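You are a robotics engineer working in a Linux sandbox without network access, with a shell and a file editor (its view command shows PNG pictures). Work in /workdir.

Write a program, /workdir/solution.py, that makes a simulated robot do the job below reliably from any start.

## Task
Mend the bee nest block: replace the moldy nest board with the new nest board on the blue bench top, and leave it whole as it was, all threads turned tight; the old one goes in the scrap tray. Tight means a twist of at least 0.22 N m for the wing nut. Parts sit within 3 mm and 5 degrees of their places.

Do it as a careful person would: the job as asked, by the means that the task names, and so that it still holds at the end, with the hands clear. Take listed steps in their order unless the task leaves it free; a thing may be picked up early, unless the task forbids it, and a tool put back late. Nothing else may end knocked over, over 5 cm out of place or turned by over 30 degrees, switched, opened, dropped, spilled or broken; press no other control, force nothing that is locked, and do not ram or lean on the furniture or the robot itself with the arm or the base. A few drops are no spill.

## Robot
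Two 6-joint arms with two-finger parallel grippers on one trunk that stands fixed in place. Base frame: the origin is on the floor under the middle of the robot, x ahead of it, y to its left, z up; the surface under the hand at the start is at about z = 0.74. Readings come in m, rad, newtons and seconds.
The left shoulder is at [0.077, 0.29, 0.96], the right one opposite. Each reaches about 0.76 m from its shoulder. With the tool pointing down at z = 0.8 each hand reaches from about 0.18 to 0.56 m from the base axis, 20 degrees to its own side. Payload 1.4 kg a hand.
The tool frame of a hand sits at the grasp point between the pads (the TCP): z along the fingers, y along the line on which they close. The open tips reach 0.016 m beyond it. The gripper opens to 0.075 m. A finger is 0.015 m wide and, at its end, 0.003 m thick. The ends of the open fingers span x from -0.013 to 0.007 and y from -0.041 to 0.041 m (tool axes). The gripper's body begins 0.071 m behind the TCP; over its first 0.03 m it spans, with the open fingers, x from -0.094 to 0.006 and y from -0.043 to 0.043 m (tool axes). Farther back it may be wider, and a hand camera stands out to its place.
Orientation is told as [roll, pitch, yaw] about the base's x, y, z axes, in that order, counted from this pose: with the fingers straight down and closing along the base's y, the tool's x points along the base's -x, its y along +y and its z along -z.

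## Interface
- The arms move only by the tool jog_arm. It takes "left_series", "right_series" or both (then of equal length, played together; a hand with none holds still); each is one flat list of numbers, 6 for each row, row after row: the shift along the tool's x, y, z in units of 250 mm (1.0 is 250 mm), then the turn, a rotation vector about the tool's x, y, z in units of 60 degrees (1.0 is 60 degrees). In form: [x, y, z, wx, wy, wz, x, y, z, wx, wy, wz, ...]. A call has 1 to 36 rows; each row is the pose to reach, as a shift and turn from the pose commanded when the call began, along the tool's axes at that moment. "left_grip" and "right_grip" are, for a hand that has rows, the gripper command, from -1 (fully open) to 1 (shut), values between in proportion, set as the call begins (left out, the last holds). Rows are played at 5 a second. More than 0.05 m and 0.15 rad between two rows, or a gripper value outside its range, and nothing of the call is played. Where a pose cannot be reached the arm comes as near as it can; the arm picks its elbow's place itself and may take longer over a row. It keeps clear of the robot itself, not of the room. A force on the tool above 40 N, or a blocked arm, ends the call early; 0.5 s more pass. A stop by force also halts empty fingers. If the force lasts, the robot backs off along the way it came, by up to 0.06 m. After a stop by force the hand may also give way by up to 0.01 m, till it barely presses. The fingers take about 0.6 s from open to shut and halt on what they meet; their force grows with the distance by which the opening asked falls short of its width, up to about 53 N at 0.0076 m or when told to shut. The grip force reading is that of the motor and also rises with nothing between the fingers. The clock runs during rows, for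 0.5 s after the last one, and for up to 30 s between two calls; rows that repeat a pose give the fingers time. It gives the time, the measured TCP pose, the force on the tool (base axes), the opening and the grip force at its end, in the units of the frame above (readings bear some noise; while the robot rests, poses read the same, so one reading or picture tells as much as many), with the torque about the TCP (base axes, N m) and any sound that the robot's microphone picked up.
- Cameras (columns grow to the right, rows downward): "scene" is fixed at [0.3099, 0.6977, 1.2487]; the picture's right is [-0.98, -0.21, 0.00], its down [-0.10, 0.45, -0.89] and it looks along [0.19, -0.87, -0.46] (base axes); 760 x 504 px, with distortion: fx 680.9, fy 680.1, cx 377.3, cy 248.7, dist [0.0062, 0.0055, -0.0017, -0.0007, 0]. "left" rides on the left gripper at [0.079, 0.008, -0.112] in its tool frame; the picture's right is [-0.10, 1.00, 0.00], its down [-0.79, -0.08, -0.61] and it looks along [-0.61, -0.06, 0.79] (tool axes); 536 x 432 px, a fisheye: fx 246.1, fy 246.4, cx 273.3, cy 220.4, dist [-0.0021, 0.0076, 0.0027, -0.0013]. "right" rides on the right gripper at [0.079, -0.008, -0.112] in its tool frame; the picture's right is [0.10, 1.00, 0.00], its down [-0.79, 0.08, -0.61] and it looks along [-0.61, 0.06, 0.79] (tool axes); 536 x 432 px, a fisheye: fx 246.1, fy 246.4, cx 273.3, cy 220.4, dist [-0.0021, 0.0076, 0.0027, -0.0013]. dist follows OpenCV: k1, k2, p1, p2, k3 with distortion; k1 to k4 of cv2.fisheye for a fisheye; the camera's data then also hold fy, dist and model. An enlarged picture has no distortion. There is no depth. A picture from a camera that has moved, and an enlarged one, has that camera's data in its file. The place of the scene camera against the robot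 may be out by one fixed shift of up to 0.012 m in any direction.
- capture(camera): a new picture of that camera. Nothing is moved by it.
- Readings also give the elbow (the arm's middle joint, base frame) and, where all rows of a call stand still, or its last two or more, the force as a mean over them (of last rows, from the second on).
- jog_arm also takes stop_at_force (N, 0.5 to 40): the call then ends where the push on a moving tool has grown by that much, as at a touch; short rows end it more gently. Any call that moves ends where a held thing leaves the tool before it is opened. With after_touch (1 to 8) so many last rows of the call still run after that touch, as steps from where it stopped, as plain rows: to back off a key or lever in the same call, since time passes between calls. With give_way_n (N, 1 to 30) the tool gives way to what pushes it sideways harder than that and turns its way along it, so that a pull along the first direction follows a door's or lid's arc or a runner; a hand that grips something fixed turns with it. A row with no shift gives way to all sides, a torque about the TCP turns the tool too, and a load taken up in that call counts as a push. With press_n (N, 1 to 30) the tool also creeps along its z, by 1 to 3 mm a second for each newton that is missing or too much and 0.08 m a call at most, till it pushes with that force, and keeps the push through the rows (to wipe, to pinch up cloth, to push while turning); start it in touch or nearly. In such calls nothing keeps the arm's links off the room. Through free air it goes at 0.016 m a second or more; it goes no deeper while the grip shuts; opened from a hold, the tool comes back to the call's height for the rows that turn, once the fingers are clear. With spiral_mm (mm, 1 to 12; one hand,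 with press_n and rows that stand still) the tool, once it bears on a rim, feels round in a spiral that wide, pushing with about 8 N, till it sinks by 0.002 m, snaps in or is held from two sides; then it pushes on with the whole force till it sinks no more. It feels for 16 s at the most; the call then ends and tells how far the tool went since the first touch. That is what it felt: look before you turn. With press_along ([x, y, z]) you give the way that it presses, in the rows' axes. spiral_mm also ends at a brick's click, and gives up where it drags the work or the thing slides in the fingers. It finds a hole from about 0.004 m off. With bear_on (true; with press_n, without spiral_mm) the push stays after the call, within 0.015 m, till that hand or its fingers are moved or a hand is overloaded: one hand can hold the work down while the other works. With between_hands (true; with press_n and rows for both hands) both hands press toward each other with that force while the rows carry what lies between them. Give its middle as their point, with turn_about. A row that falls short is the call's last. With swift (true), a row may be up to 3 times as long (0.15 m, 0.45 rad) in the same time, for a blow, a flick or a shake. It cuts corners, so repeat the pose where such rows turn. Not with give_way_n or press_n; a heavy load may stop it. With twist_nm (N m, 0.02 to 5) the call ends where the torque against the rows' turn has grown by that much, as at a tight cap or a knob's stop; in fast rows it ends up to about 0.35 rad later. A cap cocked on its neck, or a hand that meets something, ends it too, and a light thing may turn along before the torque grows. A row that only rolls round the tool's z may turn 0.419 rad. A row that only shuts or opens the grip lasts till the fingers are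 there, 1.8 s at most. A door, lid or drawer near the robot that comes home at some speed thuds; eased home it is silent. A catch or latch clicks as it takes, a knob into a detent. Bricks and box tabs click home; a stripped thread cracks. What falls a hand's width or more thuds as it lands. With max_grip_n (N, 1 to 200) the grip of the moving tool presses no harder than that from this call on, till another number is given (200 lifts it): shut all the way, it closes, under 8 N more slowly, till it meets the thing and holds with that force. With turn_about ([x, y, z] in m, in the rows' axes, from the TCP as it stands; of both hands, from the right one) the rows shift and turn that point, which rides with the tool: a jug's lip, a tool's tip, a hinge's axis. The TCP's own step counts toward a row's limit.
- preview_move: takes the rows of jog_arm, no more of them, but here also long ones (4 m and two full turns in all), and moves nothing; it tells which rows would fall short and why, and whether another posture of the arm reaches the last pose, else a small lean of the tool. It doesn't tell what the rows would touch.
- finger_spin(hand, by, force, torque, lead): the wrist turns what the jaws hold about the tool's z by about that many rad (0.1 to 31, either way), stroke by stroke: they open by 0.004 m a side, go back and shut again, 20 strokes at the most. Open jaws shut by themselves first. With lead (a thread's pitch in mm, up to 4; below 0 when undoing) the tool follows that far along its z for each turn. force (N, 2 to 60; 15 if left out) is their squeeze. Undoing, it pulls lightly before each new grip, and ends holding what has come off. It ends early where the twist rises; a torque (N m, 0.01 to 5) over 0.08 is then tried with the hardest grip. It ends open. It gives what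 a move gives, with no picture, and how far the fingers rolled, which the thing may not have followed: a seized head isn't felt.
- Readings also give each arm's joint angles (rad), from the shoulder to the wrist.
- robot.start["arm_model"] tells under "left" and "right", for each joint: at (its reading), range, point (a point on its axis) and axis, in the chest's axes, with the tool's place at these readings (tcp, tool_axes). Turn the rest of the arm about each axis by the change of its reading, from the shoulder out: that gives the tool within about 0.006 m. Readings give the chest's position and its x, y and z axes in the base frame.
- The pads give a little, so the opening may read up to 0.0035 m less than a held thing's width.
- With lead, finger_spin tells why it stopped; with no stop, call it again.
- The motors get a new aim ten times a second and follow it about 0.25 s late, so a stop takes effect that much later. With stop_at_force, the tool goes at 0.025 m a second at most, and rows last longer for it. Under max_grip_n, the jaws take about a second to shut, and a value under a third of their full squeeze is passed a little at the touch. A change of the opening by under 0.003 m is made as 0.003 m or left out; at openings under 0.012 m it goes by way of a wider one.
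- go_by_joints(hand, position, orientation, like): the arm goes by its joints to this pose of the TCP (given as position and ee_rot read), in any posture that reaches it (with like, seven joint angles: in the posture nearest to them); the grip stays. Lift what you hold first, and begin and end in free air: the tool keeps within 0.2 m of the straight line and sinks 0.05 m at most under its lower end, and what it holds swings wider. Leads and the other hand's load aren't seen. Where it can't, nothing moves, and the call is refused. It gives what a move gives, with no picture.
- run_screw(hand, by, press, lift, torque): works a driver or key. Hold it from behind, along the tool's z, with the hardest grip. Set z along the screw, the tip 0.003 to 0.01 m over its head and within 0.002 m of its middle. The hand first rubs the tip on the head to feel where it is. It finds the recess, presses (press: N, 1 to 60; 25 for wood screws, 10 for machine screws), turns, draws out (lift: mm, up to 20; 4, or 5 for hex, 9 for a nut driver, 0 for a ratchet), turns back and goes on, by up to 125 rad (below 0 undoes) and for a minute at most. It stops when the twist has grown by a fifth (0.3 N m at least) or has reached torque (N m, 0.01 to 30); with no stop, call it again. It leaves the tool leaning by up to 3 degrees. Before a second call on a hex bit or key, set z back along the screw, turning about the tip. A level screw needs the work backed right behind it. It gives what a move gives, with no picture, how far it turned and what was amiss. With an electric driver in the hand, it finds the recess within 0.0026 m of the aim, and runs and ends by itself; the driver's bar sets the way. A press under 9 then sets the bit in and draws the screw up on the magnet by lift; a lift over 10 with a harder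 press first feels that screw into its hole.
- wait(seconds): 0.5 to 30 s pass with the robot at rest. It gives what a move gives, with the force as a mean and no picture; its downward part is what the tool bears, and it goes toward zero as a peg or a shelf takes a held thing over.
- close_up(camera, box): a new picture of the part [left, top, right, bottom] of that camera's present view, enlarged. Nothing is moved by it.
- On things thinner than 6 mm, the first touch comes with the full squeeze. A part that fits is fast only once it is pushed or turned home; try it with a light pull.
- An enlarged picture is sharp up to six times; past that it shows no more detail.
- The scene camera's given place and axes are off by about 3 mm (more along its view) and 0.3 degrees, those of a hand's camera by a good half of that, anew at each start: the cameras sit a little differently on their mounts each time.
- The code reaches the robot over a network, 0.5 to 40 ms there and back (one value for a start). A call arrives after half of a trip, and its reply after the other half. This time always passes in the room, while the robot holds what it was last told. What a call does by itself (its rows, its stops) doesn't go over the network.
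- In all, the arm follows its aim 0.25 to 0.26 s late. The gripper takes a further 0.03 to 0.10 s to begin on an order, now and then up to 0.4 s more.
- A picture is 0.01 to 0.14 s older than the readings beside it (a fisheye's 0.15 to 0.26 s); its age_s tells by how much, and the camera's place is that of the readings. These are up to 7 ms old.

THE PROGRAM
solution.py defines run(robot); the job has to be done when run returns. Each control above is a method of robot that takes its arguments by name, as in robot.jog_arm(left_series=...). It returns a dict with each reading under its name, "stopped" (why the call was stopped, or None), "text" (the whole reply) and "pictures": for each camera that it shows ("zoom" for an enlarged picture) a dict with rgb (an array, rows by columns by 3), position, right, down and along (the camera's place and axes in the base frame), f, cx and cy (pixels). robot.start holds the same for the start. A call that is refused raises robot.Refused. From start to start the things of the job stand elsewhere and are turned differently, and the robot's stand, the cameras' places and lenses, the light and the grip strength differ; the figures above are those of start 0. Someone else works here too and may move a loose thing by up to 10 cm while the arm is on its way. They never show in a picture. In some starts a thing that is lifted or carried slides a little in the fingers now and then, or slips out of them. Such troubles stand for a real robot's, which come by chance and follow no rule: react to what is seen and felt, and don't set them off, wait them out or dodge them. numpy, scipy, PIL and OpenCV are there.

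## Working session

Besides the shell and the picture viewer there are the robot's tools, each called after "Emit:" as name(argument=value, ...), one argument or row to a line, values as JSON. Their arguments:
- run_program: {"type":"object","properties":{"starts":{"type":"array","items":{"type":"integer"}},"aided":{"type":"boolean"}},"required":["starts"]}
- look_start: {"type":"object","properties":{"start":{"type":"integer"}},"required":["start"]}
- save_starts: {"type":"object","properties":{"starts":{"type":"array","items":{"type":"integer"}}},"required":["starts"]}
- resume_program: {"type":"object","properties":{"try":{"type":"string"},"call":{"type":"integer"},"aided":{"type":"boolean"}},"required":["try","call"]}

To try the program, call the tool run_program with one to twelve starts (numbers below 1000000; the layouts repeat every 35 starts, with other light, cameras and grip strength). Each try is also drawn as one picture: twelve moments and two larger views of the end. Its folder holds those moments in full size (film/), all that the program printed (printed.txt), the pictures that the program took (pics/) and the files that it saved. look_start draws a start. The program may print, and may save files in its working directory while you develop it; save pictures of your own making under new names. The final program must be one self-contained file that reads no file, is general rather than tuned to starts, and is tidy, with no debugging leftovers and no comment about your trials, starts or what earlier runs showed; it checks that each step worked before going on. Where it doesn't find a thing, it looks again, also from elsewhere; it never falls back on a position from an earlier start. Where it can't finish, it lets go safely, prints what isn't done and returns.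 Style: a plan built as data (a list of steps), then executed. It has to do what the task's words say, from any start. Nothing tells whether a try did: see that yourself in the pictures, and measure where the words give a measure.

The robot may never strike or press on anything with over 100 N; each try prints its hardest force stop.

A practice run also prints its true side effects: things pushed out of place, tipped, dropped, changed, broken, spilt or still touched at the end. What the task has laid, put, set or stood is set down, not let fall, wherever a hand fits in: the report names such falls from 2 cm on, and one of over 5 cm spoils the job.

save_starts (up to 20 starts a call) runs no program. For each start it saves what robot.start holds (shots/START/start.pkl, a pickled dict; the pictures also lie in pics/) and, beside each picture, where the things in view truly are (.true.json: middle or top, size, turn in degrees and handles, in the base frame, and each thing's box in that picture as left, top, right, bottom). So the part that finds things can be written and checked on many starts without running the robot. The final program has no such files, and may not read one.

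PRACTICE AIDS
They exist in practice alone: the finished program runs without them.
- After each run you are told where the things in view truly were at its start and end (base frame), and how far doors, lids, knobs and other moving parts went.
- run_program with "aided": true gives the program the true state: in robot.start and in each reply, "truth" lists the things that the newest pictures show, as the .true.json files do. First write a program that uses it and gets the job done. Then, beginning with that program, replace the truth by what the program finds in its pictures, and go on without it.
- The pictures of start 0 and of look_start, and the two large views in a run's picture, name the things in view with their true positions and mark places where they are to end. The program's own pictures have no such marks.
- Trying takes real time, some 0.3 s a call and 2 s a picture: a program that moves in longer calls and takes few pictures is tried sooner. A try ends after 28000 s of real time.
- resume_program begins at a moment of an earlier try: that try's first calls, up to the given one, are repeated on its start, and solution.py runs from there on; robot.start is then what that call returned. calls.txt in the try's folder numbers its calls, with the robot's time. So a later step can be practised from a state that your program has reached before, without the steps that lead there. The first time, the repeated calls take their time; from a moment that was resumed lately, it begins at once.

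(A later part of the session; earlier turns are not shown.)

```bash
cd /workdir/dev && cat src/a_*.py src/b_*.py src/c_*.py
```

```text
"""Mend the bee nest block: swap its moldy board for the new one and bolt it up again."""
import itertools

import cv2
import numpy as np
from scipy import linalg, ndimage
from scipy.spatial import ConvexHull
from scipy.spatial.transform import Rotation

MM = 0.001
DEG = np.pi / 180

BENCH_Z = 0.74
ROBOT_STAND = np.array([0.33, 2.0, 0.86])
FOOT = np.array([190, 100, 22]) * MM
BOARD = np.array([150, 58, 15]) * MM
ROOF = np.array([160, 58, 16]) * MM
TRAY = np.array([215, 125, 22]) * MM
NUT = np.array([34, 13, 19]) * MM
SIZES = {"foot": FOOT, "board": BOARD, "roof": ROOF, "tray": TRAY, "nut": NUT, "toppled": NUT[[2, 0, 1]]}
TRAY_FLOOR = 4 * MM
BOARD_COUNT = 5
RIBS = np.array([[-29, -25.5], [-17.75, -14.25], [-6.5, 6.5], [14.25, 17.75], [25.5, 29]]) * MM
GROOVE_FLOOR = 7 * MM
ROD_X = 58 * MM
ROD_TOP = 129 * MM
HOLE_RADIUS = 3.3 * MM
SEAT = FOOT[2] + BOARD_COUNT * BOARD[2] + ROOF[2]
HUB_RADIUS = 6.5 * MM
HUB_HEIGHT = 9 * MM
WING = np.array([[5, 1], [10.9, 3], [16.95, 11], [16.95, 17.1], [13.8, 19.1], [8.85, 17.2], [5.25, 9]]) * MM
WING_THICKNESS = 3.1 * MM
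PITCH = 1 * MM
THREAD_LENGTH = 6 * MM
FULL_OPENING = 75 * MM
BLOCK_WEIGHT = 5.0


class Trouble(Exception):
    """A step did not work."""


# ---------------------------------------------------------------- poses (4 x 4 matrices)

inv = np.linalg.inv


def pose(position=(0, 0, 0), turn=(0, 0, 0)):
    """The pose with this position and this rotation vector or rotation matrix."""
    T = np.eye(4)
    T[:3, :3] = turn if np.ndim(turn) == 2 else Rotation.from_rotvec(turn).as_matrix()
    T[:3, 3] = position
    return T


def nudge(six):
    return pose(six[:3], six[3:])


def as_six(T):
    """Position and rotation vector of a pose, or of each of several."""
    return np.concatenate([T[..., :3, 3], Rotation.from_matrix(T[..., :3, :3]).as_rotvec()], -1)


def twist(T, goal):
    """The shift and the turn, in base axes, that lead from a pose to another."""
    turn = Rotation.from_matrix(goal[..., :3, :3] @ T[..., :3, :3].swapaxes(-1, -2)).as_rotvec()
    return np.concatenate([goal[..., :3, 3] - T[..., :3, 3], turn], -1)


def level(x, y, z, yaw):
    return pose((x, y, z), (0, 0, yaw))


def raised(T, dz):
    return pose((0, 0, dz)) @ T


def turned(T, yaw):
    return T @ level(0, 0, 0, yaw)


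def both_ways(T):
    return np.stack([T, turned(T, np.pi)], -3).reshape(-1, 4, 4)


def distance(A, B):
    return np.linalg.norm(A[..., :3, 3] - B[..., :3, 3], axis=-1)


def yaw_of(T):
    return np.arctan2(T[1, 0], T[0, 0])


def tilt_of(T):
    return np.arccos(np.clip(T[2, 2], -1, 1))


def wrap(angle, period=2 * np.pi):
    return (angle + period / 2) % period - period / 2


def carry(T, points):
    return np.asarray(points) @ T[..., :3, :3].swapaxes(-1, -2) + T[..., None, :3, 3]


def unit(v):
    return v / np.linalg.norm(v, axis=-1, keepdims=True)


def corners(low, high):
    return np.array(list(itertools.product(*zip(low, high))))


def box(size):
    """The corners of a box that stands on the origin."""
    return corners(size * [-0.5, -0.5, 0], size * [0.5, 0.5, 1])


def lattice(*axes):
    return np.stack(np.meshgrid(*axes, indexing="ij"), -1)


def gap_to_box(points, T, size):
    """How far points are outside a box that stands on a pose."""
    out = np.abs(carry(inv(T), points) - size * [0, 0, 0.5]) - size / 2
    return np.linalg.norm(out.clip(0), axis=-1) + out.max(-1).clip(None, 0)


# ---------------------------------------------------------------- shapes

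class Shape:
    """Points on a thing's edges, and the convex solids that it is made of.

    A row of `marks` holds a point, the edge's direction there and, where it is
    known, the direction toward the brighter side. A solid is a list of planes.
    """

    def __init__(self, marks=(), solids=()):
        self.marks = np.reshape(marks, (-1, 3, 3))
        self.solids = list(solids)

    def __add__(self, other):
        return Shape(np.concatenate([self.marks, other.marks]), self.solids + other.solids)

    def at(self, T):
        marks = self.marks @ T[:3, :3].T
        marks[:, 0] += T[:3, 3]
        return Shape(marks, [planes @ inv(T) for planes in self.solids])

    def blank(self, margin=0.0):
        """The same solids, grown by the margin, as something that only hides."""
        return Shape(solids=[planes - [0, 0, 0, margin] for planes in self.solids])

    def hides(self, points, eye):
        hidden = np.zeros(len(points), bool)
        for planes in self.solids:
            outside = points @ planes[:, :3].T + planes[:, 3] + 0.15 * MM
            rate = (eye - points) @ planes[:, :3].T + 1e-12
            enter = np.where(rate < 0, -outside / rate, 0).max(1)
            leave = np.where(rate > 0, -outside / rate, 1).min(1)
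            hidden |= np.maximum(enter, 0) < np.minimum(leave, 1)
        return hidden

    def seen_from(self, eye):
        return self.marks[~self.hides(self.marks[:, 0], eye)]


def solid(points):
    return Shape(solids=[np.unique(ConvexHull(points).equations.round(9), axis=0)])


def line(a, b, step, bright=(0, 0, 0)):
    a, b = np.array(a, float), np.array(b, float)
    n = max(1, round(np.linalg.norm(b - a) / step))
    return Shape([[a + (b - a) * (k + 0.5) / n, unit(b - a), bright] for k in range(n)])


def circle(centre, radius, count, bright=0):
    rays = [np.array([np.cos(a), np.sin(a), 0]) for a in np.arange(count) * 2 * np.pi / count]
    return Shape([[centre + radius * r, (-r[1], r[0], 0), bright * r] for r in rays])


def total(shapes):
    return sum(shapes, Shape())


def cuboid(size, step=4 * MM):
    points = box(size)
    edges = [line(a, b, step) for a, b in itertools.combinations(points, 2) if (a != b).sum() == 1]
    return total(edges) + solid(points)


def holes(height):
    return total(circle((x, 0, height), HOLE_RADIUS, 12, 1) for x in (-ROD_X, ROD_X))


def board_shape():
    x, y, z = BOARD * [0.5, 0.5, 1]
    shape = holes(z) + solid(corners((-x, -y, 0), (x, y, GROOVE_FLOOR + MM)))
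    for a, b in RIBS:
        shape += solid(corners((-x, a, 0), (x, b, z)))
        for side, inward in ((a, 1), (b, -1)):
            outer = abs(side) > y - MM
            shape += line((-x, side, z), (x, side, z), (4 if outer else 9) * MM, (0, 0 if outer else inward, 0))
        shape += total(line((end, a, z), (end, b, z), 1.8 * MM) for end in (-x, x))
    for s in (-1, 1):
        shape += line((-x, s * y, 0), (x, s * y, 0), 6 * MM) + line((s * x, -y, 0), (s * x, y, 0), 4 * MM)
    return shape


def nut_shape():
    rim = circle((0, 0, HUB_HEIGHT), HUB_RADIUS, 32)
    shape = rim + circle((0, 0, HUB_HEIGHT), HOLE_RADIUS, 20) + circle((0, 0, 0), HUB_RADIUS, 10)
    shape += solid(np.vstack([rim.marks[::2, 0], rim.marks[::2, 0] * [1, 1, 0]]))
    for end in (-1, 1):
        faces = [[(end * x, side * WING_THICKNESS / 2, z) for x, z in WING] for side in (-1, 1)]
        shape += solid(faces[0] + faces[1])
        shape += total(line(a, b, 1.3 * MM) for face in faces for a, b in zip(face[1:], face[2:]))
        shape += total(line(a, b, 1.3 * MM) for a, b in list(zip(*faces))[2:])
    return shape


def tray_shape():
    x, y, z = TRAY * [0.5, 0.5, 1]
    r = 12 * MM
    sides = [line((r - x, s * y, z), (x - r, s * y, z), 5 * MM) + line((s * x, r - y, z), (s * x, y - r, z), 5 * MM)
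             for s in (-1, 1)]
    return total(sides)


RODS = total(solid(corners((x - 3 * MM, -3 * MM, 0), (x + 3 * MM, 3 * MM, ROD_TOP))) for x in (-ROD_X, ROD_X))
# A toppled nut rests on its hub (90 degrees) or on its wings (117 degrees); this is the pose between the two.
ON_SIDE = turned(pose(turn=(0, -103 * DEG, 0)) @ pose((HUB_RADIUS, 0, -HUB_HEIGHT)), 90 * DEG)
SHAPES = {"foot": cuboid(FOOT) + RODS, "board": board_shape(), "roof": cuboid(ROOF) + holes(ROOF[2]),
          "tray": tray_shape(), "nut": nut_shape(), "toppled": nut_shape().at(ON_SIDE)}
BULK = {**SHAPES, "board": solid(box(BOARD))}


def fingertip_outline(side):
    """The outline that the hand's camera sees of a fully open finger."""
    def spot(x, out, z):
        return np.array([x * MM, side * (FULL_OPENING / 2 + out * MM), z * MM])

    knee, heel = spot(7.8, 6.1, -13), spot(-5.9, 0, 14.8)
    return (line(spot(7.8, 1.25, 14.8), knee, 2 * MM, (0, side, 0))
            + line(knee, spot(7.8, 17.2, -40), 2 * MM, (0, side, 0))
            + line(spot(5, 0, 14.8), heel, 1.5 * MM, (0, 0, 1))
            + line(heel, spot(-28.1, 0, -15), 2 * MM, (-1, 0, 0)))


def finger(side, opening):
    """The corners of a finger in the tool frame."""
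    points = [(7, 0, 16), (-4, 0, 16), (7, 3, 16), (-4, 3, 16), (9, 0, -71), (-80, 0, -71),
              (9, 26, -60), (-80, 26, -60), (9, 26, -71), (-80, 0, -60)]
    return (np.array(points) * MM + [0, opening / 2, 0]) * [1, side, 1]


def hand_shape(opening):
    body = corners(np.array([-94, -50, -200]) * MM, np.array([8, 50, -58]) * MM)
    return solid(finger(-1, opening)) + solid(finger(1, opening)) + solid(body)


def hand_points(opening):
    """Points all over the underside of the hand: fingers, body, wrist and camera."""
    tip, root = lattice([7, 1, -5], [0, 3], [16]), lattice([9, -35, -80], [0, 26], [-60])
    one = np.linspace(tip, root, 5).reshape(-1, 3) + [0, opening / 2 / MM, 0]
    body = lattice(np.linspace(-94, 8, 5), np.linspace(-50, 50, 5), [-62]).reshape(-1, 3)
    wrist = lattice([-100, -45, 10], [-50, 0, 50], [-130, -220]).reshape(-1, 3)
    camera = 30 * unit(lattice([-1, 0, 1], [-1, 0, 1], [0.1, 1.2]).reshape(-1, 3)) + [85, 0, -118]
    return np.vstack([one, one * [1, -1, 1], body, wrist, camera]) * MM

# ---------------------------------------------------------------- pictures

class Picture:
    def __init__(self, data):
        self.rgb = cv2.GaussianBlur(np.asarray(data["rgb"], np.float32), (0, 0), 0.7)
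        self.focal = np.array([data["f"], data.get("fy", data["f"])])
        self.centre = np.array([data["cx"], data["cy"]]) - 0.5
        self.fisheye = data["dist"] if data.get("model") == "fisheye" else None
        axes = np.array([data["right"], data["down"], data["along"]]).T
        self.told_pose = pose(data["position"], Rotation.from_matrix(axes).as_matrix())

    def project(self, points):
        """The pixels of points that are given in the camera's frame."""
        if self.fisheye is None:
            flat = points[..., :2] / np.maximum(points[..., 2:], MM)
        else:
            radius = np.linalg.norm(points[..., :2], axis=-1, keepdims=True) + 1e-12
            angle = np.arctan2(radius, points[..., 2:])
            bent = angle * np.polyval([*self.fisheye[::-1], 1], np.minimum(angle, 1.3) ** 2)
            flat = points[..., :2] * bent / radius
        return flat * self.focal + self.centre

    def covers(self, pixels, margin=4):
        size = np.array(self.rgb.shape[1::-1])
        inside = ((pixels > margin) & (pixels < size - 1 - margin)).all(-1)
        if self.fisheye is not None:
            inside &= np.linalg.norm((pixels - self.centre) / self.focal, axis=-1) < 1.04
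        return inside

    def colours(self, pixels):
        return cv2.remap(self.rgb, pixels.astype(np.float32), None, cv2.INTER_LINEAR,
                         borderMode=cv2.BORDER_REPLICATE)


class Edges:
    """What a picture shows across the visible edges of a shape, with the shape at a given pose."""

    STEP = 0.5

    def __init__(self, picture, shape, T):
        marks = shape.seen_from(inv(T)[:3, 3])
        marks = marks[picture.covers(picture.project(carry(T, marks[:, 0])))]
        if len(marks) < 12:
            raise Trouble("the thing is out of view")
        points = marks[:, 0]
        self.picture = picture
        self.pixels = picture.project(carry(T, points))
        slope = np.stack([picture.project(carry(T, points + 1e-5 * axis)) - self.pixels for axis in np.eye(3)], 2) / 1e-5
        self.along = unit(np.einsum("nij,nj->ni", slope, marks[:, 1]) + 1e-9)
        self.across = self.along[:, ::-1] * [1, -1]
        pull = np.einsum("ni,nij->nj", self.across, slope)
        self.sign = np.sign((pull * marks[:, 2]).sum(1))
        self.jacobian = np.hstack([pull, np.cross(points, pull)])

    def steps(self, reach):
        """The step in colour at offsets up to `reach` px across each edge, and its contrast from 0 to 1."""
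        offsets = np.arange(-reach - 1, reach + 1.1, self.STEP)
        spots = self.pixels[:, None] + offsets[:, None] * self.across[:, None]
        profile = np.mean([self.picture.colours(spots + s * self.along[:, None]) for s in (-1, 0, 1)], 0)
        change = profile[:, 2:] - profile[:, :-2]
        step = np.linalg.norm(change, axis=2)
        step[change.sum(2) * self.sign[:, None] < 0] = 0
        relative = (step / (profile[:, 1:-1].mean(2) + 40)) ** 2
        return offsets[1:-1], step, relative / (relative + 0.07 ** 2)

    def nearest(self, window):
        """The offset and the contrast of the likeliest edge near each mark."""
        offsets, step, contrast = self.steps(np.ceil(2 * window))
        peak = (step[:, 1:-1] >= step[:, :-2]) & (step[:, 1:-1] > step[:, 2:])
        merit = peak * np.sqrt(step[:, 1:-1]) * contrast[:, 1:-1] * np.exp(-0.5 * (offsets[1:-1] / window) ** 2)
        n, k = np.arange(len(merit)), merit.argmax(1) + 1
        a, b, c = step[n, k - 1], step[n, k], step[n, k + 1]
        shift = np.clip(0.5 * (a - c) / np.minimum(a - 2 * b + c, -1e-6), -1, 1)
        return offsets[k] + shift * self.STEP, contrast[n, k] * peak[n, k - 1]


def search_pose(picture, shape, T, spread):
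    """Anneal a swarm of poses around T; the best ones, no two alike."""
    edges = Edges(picture, shape, T)
    reach = np.linalg.norm(edges.jacobian * spread, axis=1).mean()
    offsets, step, contrast = edges.steps(np.ceil(3.5 * reach + 3))
    contrast = (contrast * (step >= ndimage.maximum_filter1d(step, 3, axis=1))).astype(np.float32)
    first = np.arange(len(contrast)) * len(offsets)
    random = np.random.default_rng(0)
    swarm, scale = np.zeros((1, 6)), 1.0
    while True:
        width = max(0.22 * reach * scale, 0.9)
        kernel = np.exp(-0.5 * (np.arange(-round(6 * width), round(6 * width) + 1) * Edges.STEP / width) ** 2)
        field = ndimage.grey_dilation(contrast, structure=kernel[None] - 1).clip(0)
        born = swarm[random.integers(len(swarm), size=5000)] + random.normal(size=(5000, 6)) * spread * scale
        swarm = np.vstack([swarm, born])
        shifts = (swarm @ edges.jacobian.T).astype(np.float32)
        cells = np.rint((shifts - offsets[0]) / Edges.STEP).clip(0, len(offsets) - 1).astype(int)
        score = field.ravel()[cells + first].mean(1) - 0.002 * ((swarm / spread) ** 2).sum(1)
        best = np.argsort(-score)[:120]
        swarm, shifts = swarm[best], shifts[best]
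        if reach * scale < 2:
            break
        scale *= 0.5
    chosen = []
    for k in range(len(swarm)):
        if len(chosen) < 3 and all(np.std(shifts[k] - shifts[j]) > 2.5 for j in chosen):
            chosen.append(k)
    return [T @ nudge(swarm[k]) for k in chosen]


class Fit:
    """A shape's pose in the camera's frame, drawn onto the edges of a picture.

    Its quality is the share of edges found, lengthwise or crosswise, whichever is less.
    """

    def __init__(self, picture, shape, T, guess, spread):
        prior = np.diag(1 / (2 * spread) ** 2)
        for window in (4, 3, 2, 1.5, 1.2):
            edges = Edges(picture, shape, T)
            offset, contrast = edges.nearest(window)
            back, move = as_six(inv(T) @ guess), np.zeros(6)
            for _ in range(4):
                miss = offset - edges.jacobian @ move
                weighted = edges.jacobian.T * (contrast / (1 + (miss / (0.4 * window)) ** 2))
                information = weighted @ edges.jacobian + prior
                move = np.linalg.solve(information, weighted @ offset + prior @ back)
            T = T @ nudge(move)
        self.pose, self.edges = T, edges
        self.covariance = inv(information)
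        self.hits = contrast * np.exp(-0.5 * miss ** 2)
        shares = unit(edges.jacobian[:, :2] + 1e-9) ** 2
        self.quality = (self.hits @ shares / (shares.sum(0) + 1)).min()


def fit_shape(picture, shape, guess, spread):
    """The best fit near a guessed pose, whose error is `spread` (x, y, z, and the turn about each)."""
    try:
        fits = [Fit(picture, shape, T, guess, spread) for T in search_pose(picture, shape, guess, spread)]
    except Trouble:
        return None
    return max(fits, key=lambda fit: fit.quality)


# ---------------------------------------------------------------- kinematics

TOOL_DOWN = np.diag([-1.0, 1.0, -1.0])


class Chain:
    """The six joints of an arm. All methods take one posture or pose, or several."""

    def __init__(self, start, side):
        model = start["arm_model"][side]
        moving = [k for k, (low, high) in enumerate(model["range"]) if high > low]
        chest = pose(start["chest position"])
        self.at = np.array(model["at"])[moving]
        self.range = np.array(model["range"])[moving].T
        self.points = carry(chest, np.array(model["point"])[moving])
        self.axes = unit(np.array(model["axis"])[moving])
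        self.tool = chest @ pose(model["tcp"], Rotation.from_matrix(np.transpose(model["tool_axes"])).as_matrix())
        self.screws = np.zeros((6, 4, 4))
        self.screws[:, :3, :3] = np.cross(np.eye(3), self.axes[:, None])
        self.screws[:, :3, 3] = np.cross(self.points, self.axes)

    def _walk(self, q):
        T, axes, points = np.broadcast_to(np.eye(4), q.shape[:-1] + (4, 4)), [], []
        for k, screw in enumerate(self.screws):
            axes.append(T[..., :3, :3] @ self.axes[k])
            points.append(T[..., :3, :3] @ self.points[k] + T[..., :3, 3])
            angle = (q[..., k] - self.at[k])[..., None, None]
            T = T @ (np.eye(4) + np.sin(angle) * screw + (1 - np.cos(angle)) * (screw @ screw))
        T, axes, points = T @ self.tool, np.stack(axes, -2), np.stack(points, -2)
        return T, np.concatenate([np.cross(axes, T[..., None, :3, 3] - points), axes], -1).swapaxes(-1, -2)

    def forward(self, q):
        return self._walk(np.asarray(q))[0]

    def jacobian(self, q):
        return self._walk(np.asarray(q))[1]

    def bearing(self, T):
        """The direction from the shoulder's upright axis to a pose."""
        return np.arctan2(T[..., 1, 3] - self.points[0, 1], T[..., 0, 3] - self.points[0, 0])

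    def inverse(self, goal):
        """The elbow-up posture at a pose; NaN where the arm is too short."""
        count, goal = np.shape(goal)[:-2], np.reshape(goal, (-1, 4, 4))
        swing = wrap(self.bearing(goal) - self.bearing(self.tool))
        heading = np.arctan2(-goal[..., 0, 1], goal[..., 1, 1]) - np.arctan2(-self.tool[0, 1], self.tool[1, 1])
        q = np.tile(self.at, (len(goal), 1))
        q[..., 0] += swing * np.sign(self.axes[0, 2])
        q[..., 5] += (heading - swing) * np.sign(self.axes[5, 2])
        for _ in range(16):
            T, J = self._walk(q)
            miss = twist(T, goal)
            if np.abs(miss).max() < 1e-6:
                break
            Jt = J.swapaxes(-1, -2)
            step = np.linalg.solve(Jt @ J + 1e-5 * np.eye(6), Jt @ miss[..., None])[..., 0]
            q += step / np.maximum(1, np.abs(step).max(-1, keepdims=True) / 0.4)
        q[..., 5] = wrap(q[..., 5])
        q[np.abs(miss).max(-1) > 1e-4] = np.nan
        return q.reshape(count + (6,))

    def approach(self, q, goal, tolerance, freedom, load=np.eye(4)):
        """The posture near q that best trades the distance of the tool's load from a pose against each joint's turn."""
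        T, J = self._walk(np.asarray(q))
        J[:3] += np.cross(J[3:].T, (T @ load - T)[:3, 3]).T
        for_goal, miss = J / tolerance[:, None], twist(T @ load, goal) / tolerance
        return q + np.linalg.solve(for_goal.T @ for_goal + np.diag(freedom ** -2.0), for_goal.T @ miss)

    def slack(self, q, offsets):
        """How far, in rad, a posture is from the ends of the joints and from a straight elbow."""
        ends = np.minimum(q - offsets - self.range[0], self.range[1] - q + offsets).min(-1)
        return np.nan_to_num(np.minimum(ends, 0.5 * (q[..., 2] - 0.3)), nan=-1)
```

```bash
cd /workdir/dev && cat src/d_*.py src/e_*.py
```

```text
# ---------------------------------------------------------------- what is known, and how well

class Belief:
    """A Kalman filter over the errors of both arms and the places of the things."""

    def __init__(self):
        self.mean = np.zeros(0)
        self.covariance = np.zeros((0, 0))

    def add(self, mean, sigma):
        self.mean = np.append(self.mean, mean)
        self.covariance = linalg.block_diag(self.covariance, np.diag(np.square(sigma)))
        return np.arange(len(self.mean) - len(mean), len(self.mean))

    def copy(self, source, target):
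        """Make some entries a copy of others, so that later news about the arms corrects both."""
        order = np.arange(len(self.mean))
        order[target] = source
        self.mean, self.covariance = self.mean[order], self.covariance[np.ix_(order, order)]

    def loosen(self, index, sigma):
        self.covariance[index, index] += np.square(sigma)

    def fade(self, index, keep, sigma):
        """Keep only a share of what is known about these entries."""
        self.mean[index] *= keep
        self.covariance[index] *= keep[:, None]
        self.covariance[:, index] *= keep
        self.loosen(index, sigma * np.sqrt(1 - keep ** 2))

    def linearise(self, index, function, x):
        """A function of some entries at x: its value, its slope and its covariance."""
        value = function(x)
        slope = np.transpose([function(x + 1e-6 * axis) - value for axis in np.eye(len(x))]) / 1e-6
        return value, slope, slope @ self.covariance[np.ix_(index, index)] @ slope.T

    def update(self, index, residual, noise):
        """Draw residual(entries) toward zero, unless that would be too great a surprise."""
        mean = self.mean
        for _ in range(3):
            miss, slope, spread = self.linearise(index, residual, mean[index])
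            news = slope @ (mean - self.mean)[index] - miss
            gain = self.covariance[:, index] @ slope.T @ inv(spread + noise)
            mean = self.mean + gain @ news
        self.surprise = news @ inv(spread + noise) @ news
        if self.surprise > 45:
            return False
        self.mean = mean
        self.covariance = self.covariance - gain @ (spread + noise) @ gain.T
        return True


# ---------------------------------------------------------------- moving an arm

FRICTION = np.array([5, 13.5, 7.5, 6, 7, 6]) * 1e-3
SAG = np.array([0, 0, -3, 0, 0, 0]) * 1e-3
PLAY = np.array([2.7, 1.5, 1.3, 1.2, 1.7, 1.1]) * 1e-3
BEND, WOBBLE = 2.5e-3, 1.3e-3
STIFFNESS = np.array([80, 80, 80, 10, 10, 10])
FAST, STEADY, SLOW, CREEP = 36 * MM, 22 * MM, 8 * MM, 3 * MM
BLOCKED = 8 * MM
TOUCH, UP = np.zeros(3), np.array([0, 0, 1.0])


def six(shift, turn):
    return np.repeat([shift, turn], 3)


def eased(rows):
    """Shares of a path, one for each row, that start and end gently."""
    count = int(np.ceil(rows)) + 2
    k = np.arange(1, count + 1)
    pace = np.minimum(np.minimum(k, k[::-1]), 3)
    return np.cumsum(pace) / pace.sum()


def strides(poses):
    """The lengths of the steps between poses; a turn counts as it shows a sixth of a metre away."""
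    steps = twist(poses[:-1], poses[1:]).reshape(-1, 2, 3)
    return (np.linalg.norm(steps, axis=2) / [1, 6]).max(1)


class Arm:
    """An arm, moved by true poses: its joints' offsets, play and friction are learnt and allowed for."""

    def __init__(self, robot, side, belief):
        self.robot, self.side, self.belief = robot, side, belief
        self.sign = 1 if side == "left" else -1
        self.chain = Chain(robot.start, side)
        self.offsets = belief.add(np.zeros(6), np.full(6, 0.03))
        self.bend = belief.add(np.zeros(6), np.full(6, BEND))
        self.wobble = belief.add(np.zeros(6), np.full(6, WOBBLE))
        self.play = belief.add(PLAY, 0.3 * PLAY)
        self.mount = belief.add(np.zeros(6), six(2 * MM, 0.003))
        self.errors = np.concatenate([self.offsets, self.bend, self.wobble, self.play, self.mount])
        self.friction, self.sag, self.lag = FRICTION.copy(), SAG.copy(), np.zeros(6)
        self.motors, self.command = self.chain.at, None
        self.fingers_found = self.calibrated = False
        self.read(robot.start)
        self.whole_view = Picture(robot.start["pictures"][side])
        self.told_mount = inv(self.chain.forward(self.motors)) @ self.whole_view.told_pose

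    def read(self, reply):
        """Take in a reply; the joint angles and the pose each make up for the other's rounding."""
        turn = Rotation.from_euler("xyz", reply[self.side + "_ee_rot"]).as_matrix() @ TOOL_DOWN
        told = pose(reply[self.side + "_position"], turn)
        angles = np.delete(reply[self.side + "_joint angles"], 2)
        self.pass_through(self.chain.approach(angles, told, six(0.18 * MM, 7e-4), np.full(6, 6e-4)))
        self.opening = reply[self.side + "_width"]
        self.twist = reply[self.side + "_wrist_torque"][2]

    def pass_through(self, motors):
        """Each link trails its motor within the gear's play, and grows less well known as it turns."""
        gone = motors - self.motors
        self.lag = np.clip(self.lag + gone / PLAY, -1, 1)
        self.belief.fade(self.bend, np.exp(-np.abs(gone) / 0.8), BEND)
        self.belief.fade(self.wobble, np.exp(-np.abs(gone) / 0.02), WOBBLE)
        self.motors = motors

    def joints(self, errors=None):
        errors = self.belief.mean[self.errors] if errors is None else errors
        offsets, bend, wobble, play, _ = errors.reshape(5, 6)
        return self.motors + offsets + bend + wobble - play * self.lag

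    def pose(self):
        return self.chain.forward(self.joints())

    def camera(self, errors=None):
        errors = self.belief.mean[self.errors] if errors is None else errors
        return self.chain.forward(self.joints(errors)) @ self.told_mount @ nudge(errors[-6:])

    def slack(self, poses):
        return self.chain.slack(self.chain.inverse(poses), self.belief.mean[self.offsets])

    def sees(self, points):
        return self.whole_view.covers(self.whole_view.project(carry(inv(self.camera()), points)))

    def view(self, picture, motors):
        """A whole picture that was taken at these motor angles, placed by all that is known of the arm by now."""
        tool = self.chain.forward(motors + self.belief.mean[self.offsets])
        return View(picture, tool @ self.told_mount @ nudge(self.belief.mean[self.mount]),
                    hand_shape(FULL_OPENING).blank(2 * MM).at(tool))

    def photo(self, points=None, margin=12):
        """The camera's whole view, or a close-up of these points."""
        if points is None:
            return Picture(self.robot.capture(camera=self.side)["pictures"][self.side])
        size = np.array(self.whole_view.rgb.shape[1::-1])
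        pixels = self.whole_view.project(carry(inv(self.camera()), points)).clip(0, size)
        low, high = pixels.min(0) - margin, pixels.max(0) + margin
        span = np.clip((high - low).max(), 110, 330)
        corner = np.clip((low + high - span) / 2, 0, size - span)
        reply = self.robot.close_up(camera=self.side, box=[int(v) for v in (*corner, *(corner + span))])
        return Picture(reply["pictures"]["zoom"])

    def find_fingers(self):
        """Learn from the open fingers' outline how the camera sits on the hand."""
        picture = self.photo(carry(self.pose(), corners((-0.03, -0.06, -0.04), (0.008, 0.06, 0.016))), 4)
        outline = fingertip_outline(1) + fingertip_outline(-1)
        fit = fit_shape(picture, outline, inv(self.told_mount), six(2 * MM, 0.003))
        return fit is not None and fit.quality > 0.5 and self.belief.update(
            self.mount, lambda x: as_six(inv(self.told_mount @ nudge(x) @ fit.pose)),
            fit.covariance + np.diag(six(0.3 * MM, 0.003) ** 2))

    def anchor(self):
        """Make the pose that is read the commanded one."""
        motors = np.clip(self.motors, *(self.chain.range + [[0.003], [-0.003]]))
        T = self.chain.forward(motors)
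        turn = Rotation.from_matrix(T[:3, :3] @ TOOL_DOWN).as_euler("xyz")
        self.read(self.robot.go_by_joints(hand=self.side, position=T[:3, 3].tolist(), orientation=turn.tolist(),
                                          like=np.insert(motors, 2, 0).tolist()))
        self.command = motors

    def send(self, commands, via=(), **options):
        """Play joint commands as rows of jog_arm; False if they ended at the twist that was asked for."""
        for first in range(0, len(commands), 36):
            if self.command is None:
                self.anchor()
            batch = np.clip(commands[first:first + 36], *(self.chain.range + [[0.003], [-0.003]]))
            rows = as_six(inv(self.chain.forward(self.command)) @ self.chain.forward(batch))
            for before, row in zip(rows[:, 3:], rows[1:, 3:]):
                if before @ row < -4:
                    row -= 2 * np.pi * unit(row)
            steps = np.linalg.norm(np.diff(rows, axis=0, prepend=0).reshape(-1, 2, 3), axis=2)
            swift = {"swift": True} if (steps > [0.049, 0.147]).any() else {}
            series = (rows / six(0.25, 60 * DEG)).ravel().tolist()
            self.reply = self.robot.jog_arm(**{self.side + "_series": series}, **swift, **options)
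            self.command = batch[-1]
            if self.reply["stopped"] or "out of reach" in self.reply["text"]:
                self.read(self.reply)
                self.command = None
                if "torque" in (self.reply["stopped"] or "") and "twist_nm" in options:
                    return False
                raise Trouble(f"the {self.side} arm stopped short: {self.reply['stopped'] or 'out of reach'}")
        for motors in via:
            self.pass_through(motors)
        self.read(self.reply)
        return True

    def ways(self, path):
        """The direction in which each joint runs at each posture of a path; 0 for one that stays."""
        ways, farthest, since = np.zeros_like(path), self.joints(), np.zeros(6, int)
        for k, posture in enumerate(path):
            for j, gone in enumerate(posture - farthest):
                onward, clear = gone * ways[k, j] > 0, abs(gone) > 1e-3
                if clear and not onward:
                    ways[since[j]:, j] = np.sign(gone)
                if clear or onward:
                    farthest[j], since[j] = posture[j], k + 1
        return ways

    def follow(self, path, rest=2, push=None, **options):
        """Run through true postures.

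        In contact, `push` is the force (base axes) to press with beyond what the path itself causes.
        """
        if np.isnan(path).any():
            raise Trouble(f"the {self.side} arm cannot reach there")
        path = np.vstack([path] + [path[-1]] * rest)
        ways, before = self.ways(path), self.motors
        motors = before + path - self.joints() + (ways - self.lag) * np.abs(ways) * self.belief.mean[self.play]
        commands = motors + self.sag + ways * self.friction
        if push is not None:
            commands += np.einsum("nij,i->nj", self.chain.jacobian(path)[:, :3], push) / STIFFNESS
        if not self.send(commands, motors[:-2 - rest], **options):
            return False
        if push is None:
            short = np.clip(motors[-1] - self.motors, -0.008, 0.008) * (np.abs(self.motors - before) > 0.003)
            self.sag += 0.13 * short
            self.friction = np.clip(self.friction + 0.13 * short * ways[-1], 0.4 * FRICTION, 1.6 * FRICTION)
        return True

    def line(self, goal, pace=SLOW, **options):
        """Move the tool straight to a pose."""
        start = self.pose()
        way = as_six(inv(start) @ goal)
        shares = eased(strides(np.array([start, goal]))[0] / pace)
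        return self.follow(self.chain.inverse([start @ nudge(way * share) for share in shares]), **options)

    def run_along(self, trail, pace, **options):
        """Move along a close sequence of postures."""
        gone = np.append(0, np.cumsum(strides(self.chain.forward(trail)) + 1e-9))
        marks = eased(gone[-1] / pace) * gone[-1]
        return self.follow(np.transpose([np.interp(marks, gone, angles) for angles in trail.T]), **options)

    def settle(self, goal, tolerance, **options):
        """Move on toward a pose, asking a little less each time; False if something keeps the tool from it."""
        for k in range(6):
            if distance(self.pose(), goal) < tolerance * (1 + 0.25 * k):
                break
            self.line(goal, **options)
            if distance(self.pose(), goal) > BLOCKED:
                return False
        return distance(self.pose(), goal) < 3 * tolerance

    def relax(self):
        """Stay here, with no push left in the joints."""
        self.send(np.array([self.motors + self.sag] * 2))

    def grip(self, opening):
        self.send(np.array([self.motors + self.sag] * 4), **{self.side + "_grip": 1 - 2 * opening / FULL_OPENING})

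    def dipped(self, depth):
        """The posture with the tool lowered by the shoulder alone, which is the truest way down."""
        q = self.joints()
        q[1] -= depth / self.chain.jacobian(q)[2, 1]
        return q

    def dip(self, depth):
        self.follow(np.linspace(self.joints(), self.dipped(depth), 4)[1:], push=TOUCH)


# ---------------------------------------------------------------- the bench from above

CELL = 4 * MM
GRID = lattice(np.arange(0.08, 0.84, CELL), np.arange(-0.64, 0.64, CELL), [BENCH_Z])[:, :, 0]
HUES = {"roof": 18 * DEG, "board": 56 * DEG, "foot": 56 * DEG, "tray": 78 * DEG}


def on_grid(field, points):
    """The values of a map at these points."""
    cells = np.rint((points[..., :2] - GRID[0, 0, :2]) / CELL).astype(int).clip(0, np.array(field.shape) - 1)
    return field[cells[..., 0], cells[..., 1]]


def tones(colours):
    """Redness, yellowness and brightness, as logarithms."""
    r, g, b = np.moveaxis(np.log(colours + 4), -1, 0)
    return np.stack([r - g, g - b, g], -1)


def likeness(tone, hue, small):
    """From 0 to 1, how well the tones of a map match a hue or, with none, stand out.

    A large thing has to stand out from the bench, a small one from whatever is round it.
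    """
    if hue is None:
        around = ndimage.median_filter(np.nan_to_num(tone), (11, 11, 1)) * [small, small, 1]
        return np.clip(np.linalg.norm((tone - around) / [0.1, 0.1, 0.15], axis=2) - 1, 0, 1)
    strength = np.linalg.norm(tone[..., :2], axis=2)
    off = np.abs(np.arctan2(tone[..., 1], tone[..., 0]) - hue)
    return np.clip((13 * DEG - off) / (5 * DEG), 0, 1) * np.clip((strength - 0.22) / 0.1, 0, 1)


class View:
    """A whole picture of a hand's camera, laid out over the bench, which is the bluest wide thing in it."""

    def __init__(self, picture, camera, hand):
        self.picture, self.camera, self.hand = picture, camera, hand
        self.bench = np.zeros(3)
        middle = np.linalg.norm(GRID[..., :2] - carry(camera, [(0, 0, 0.4)])[0, :2], axis=2) < 0.3
        sample = self.plane(0)[middle]
        sample = sample[np.isfinite(sample[:, 0])]
        warmth = sample[:, :2].sum(1)
        self.bench = np.median(sample[warmth <= np.percentile(warmth, 20)], 0)
        for _ in range(3):
            self.bench = np.median(sample[np.linalg.norm(sample[:, :2] - self.bench[:2], axis=1) < 0.07], 0)

    def plane(self, height, cover=Shape()):
        """The tones at this height over each cell, against those of the bench; NaN where unseen."""
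        points = GRID + [0, 0, height]
        pixels = self.picture.project(carry(inv(self.camera), points))
        seen = self.picture.covers(pixels)
        seen[seen] = ~(self.hand + cover).hides(points[seen], self.camera[:3, 3])
        return np.where(seen[..., None], tones(self.picture.colours(pixels)) - self.bench, np.nan)

    def candidates(self, size, hue, height, cover):
        """Where on the bench a rectangle of this size and hue shows best at this height, the best first."""
        like = likeness(self.plane(height, cover), hue, size.max() < 50 * MM)
        span = np.arange(-36, 37) * CELL
        patch = lattice(span, span, [0.0])[:, :, 0]
        yaws, scores = np.arange(0, 180, 5) * DEG, []
        for yaw in yaws:
            gap = gap_to_box(patch, level(0, 0, -0.5, yaw), np.append(size[:2], 1))
            inside, around = gap < 0, (gap > 3 * MM) & (gap < 20 * MM)
            scores.append(cv2.filter2D(np.nan_to_num(like, nan=0.35), -1, inside / inside.sum())
                          - cv2.filter2D(np.nan_to_num(like, nan=0.1), -1, around / around.sum()))
        score, yaw = np.max(scores, 0), yaws[np.argmax(scores, 0)]
        peaks = np.argwhere((score == ndimage.maximum_filter(score, int(size[0] / CELL / 2) + 5)) & (score > 0.33))
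        return [level(*GRID[cell], yaw[cell]) for cell in sorted(map(tuple, peaks), key=lambda cell: -score[cell])]

    def tops(self):
        """The cells that show nothing but the blue top, and those that show that or the grey one beside it."""
        tone = self.plane(0)
        blue = (np.linalg.norm(tone[..., :2], axis=2) < 0.11) & (tone[..., 2] > -0.9) & (tone[..., 2] < 0.35)
        grey = (np.linalg.norm(tone[..., :2] - 0.12, axis=2) < 0.06) & (tone[..., 2] > -0.5) & (tone[..., 2] < 0.3)
        return ndimage.median_filter(blue, 3), ndimage.median_filter(blue | grey, 3)


class Map:
    """Where the bench is bare, and how high whatever else stands on it can be."""

    STOREY = 20 * MM

    def __init__(self, views, things):
        self.bare, seen = np.zeros((2, *GRID.shape[:2]), bool)
        filled = np.ones(GRID.shape[:2] + (16,), bool)
        for thing in things:
            self.bare |= gap_to_box(GRID, level(*thing.pose()[:2, 3], 0, yaw_of(thing.pose())),
                                    np.append(thing.size[:2], 1)) < 10 * MM
        known = total(solid(thing.corners()) for thing in things).blank(8 * MM)
        for view in views:
            eye, (blue, plain) = view.camera[:3, 3], view.tops()
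            self.bare |= blue
            seen |= plain
            explained = plain | known.hides(GRID.reshape(-1, 3), eye).reshape(plain.shape)
            for k in range(12):
                behind = eye + (GRID - eye) / (1 - k * self.STOREY / (eye[2] - BENCH_Z))
                filled[..., k] &= ~on_grid(explained, behind)
        regions, _ = ndimage.label(ndimage.binary_opening(self.bare, iterations=2))
        self.bare = regions == np.bincount(regions.ravel())[1:].argmax() + 1
        filled &= np.cumsum(self.bare | ndimage.binary_opening(seen, iterations=6), axis=0)[..., None] > 0
        filled = ndimage.binary_opening(np.logical_and.accumulate(filled, axis=2), np.ones((3, 3, 1)))
        self.room = ndimage.distance_transform_edt(self.bare) * CELL
        spacing = (CELL, CELL, self.STOREY)
        self.gaps = (ndimage.distance_transform_edt(~filled, spacing) - ndimage.distance_transform_edt(filled, spacing))

    def gap(self, points):
        """How far points are from whatever else stands on the bench."""
        storey = (points[..., 2] - BENCH_Z) / self.STOREY - 0.5
        cells = [*np.moveaxis((points[..., :2] - GRID[0, 0, :2]) / CELL, -1, 0), storey]
        return ndimage.map_coordinates(self.gaps, cells, order=1, mode="nearest") + (storey - 15).clip(0) * self.STOREY
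```

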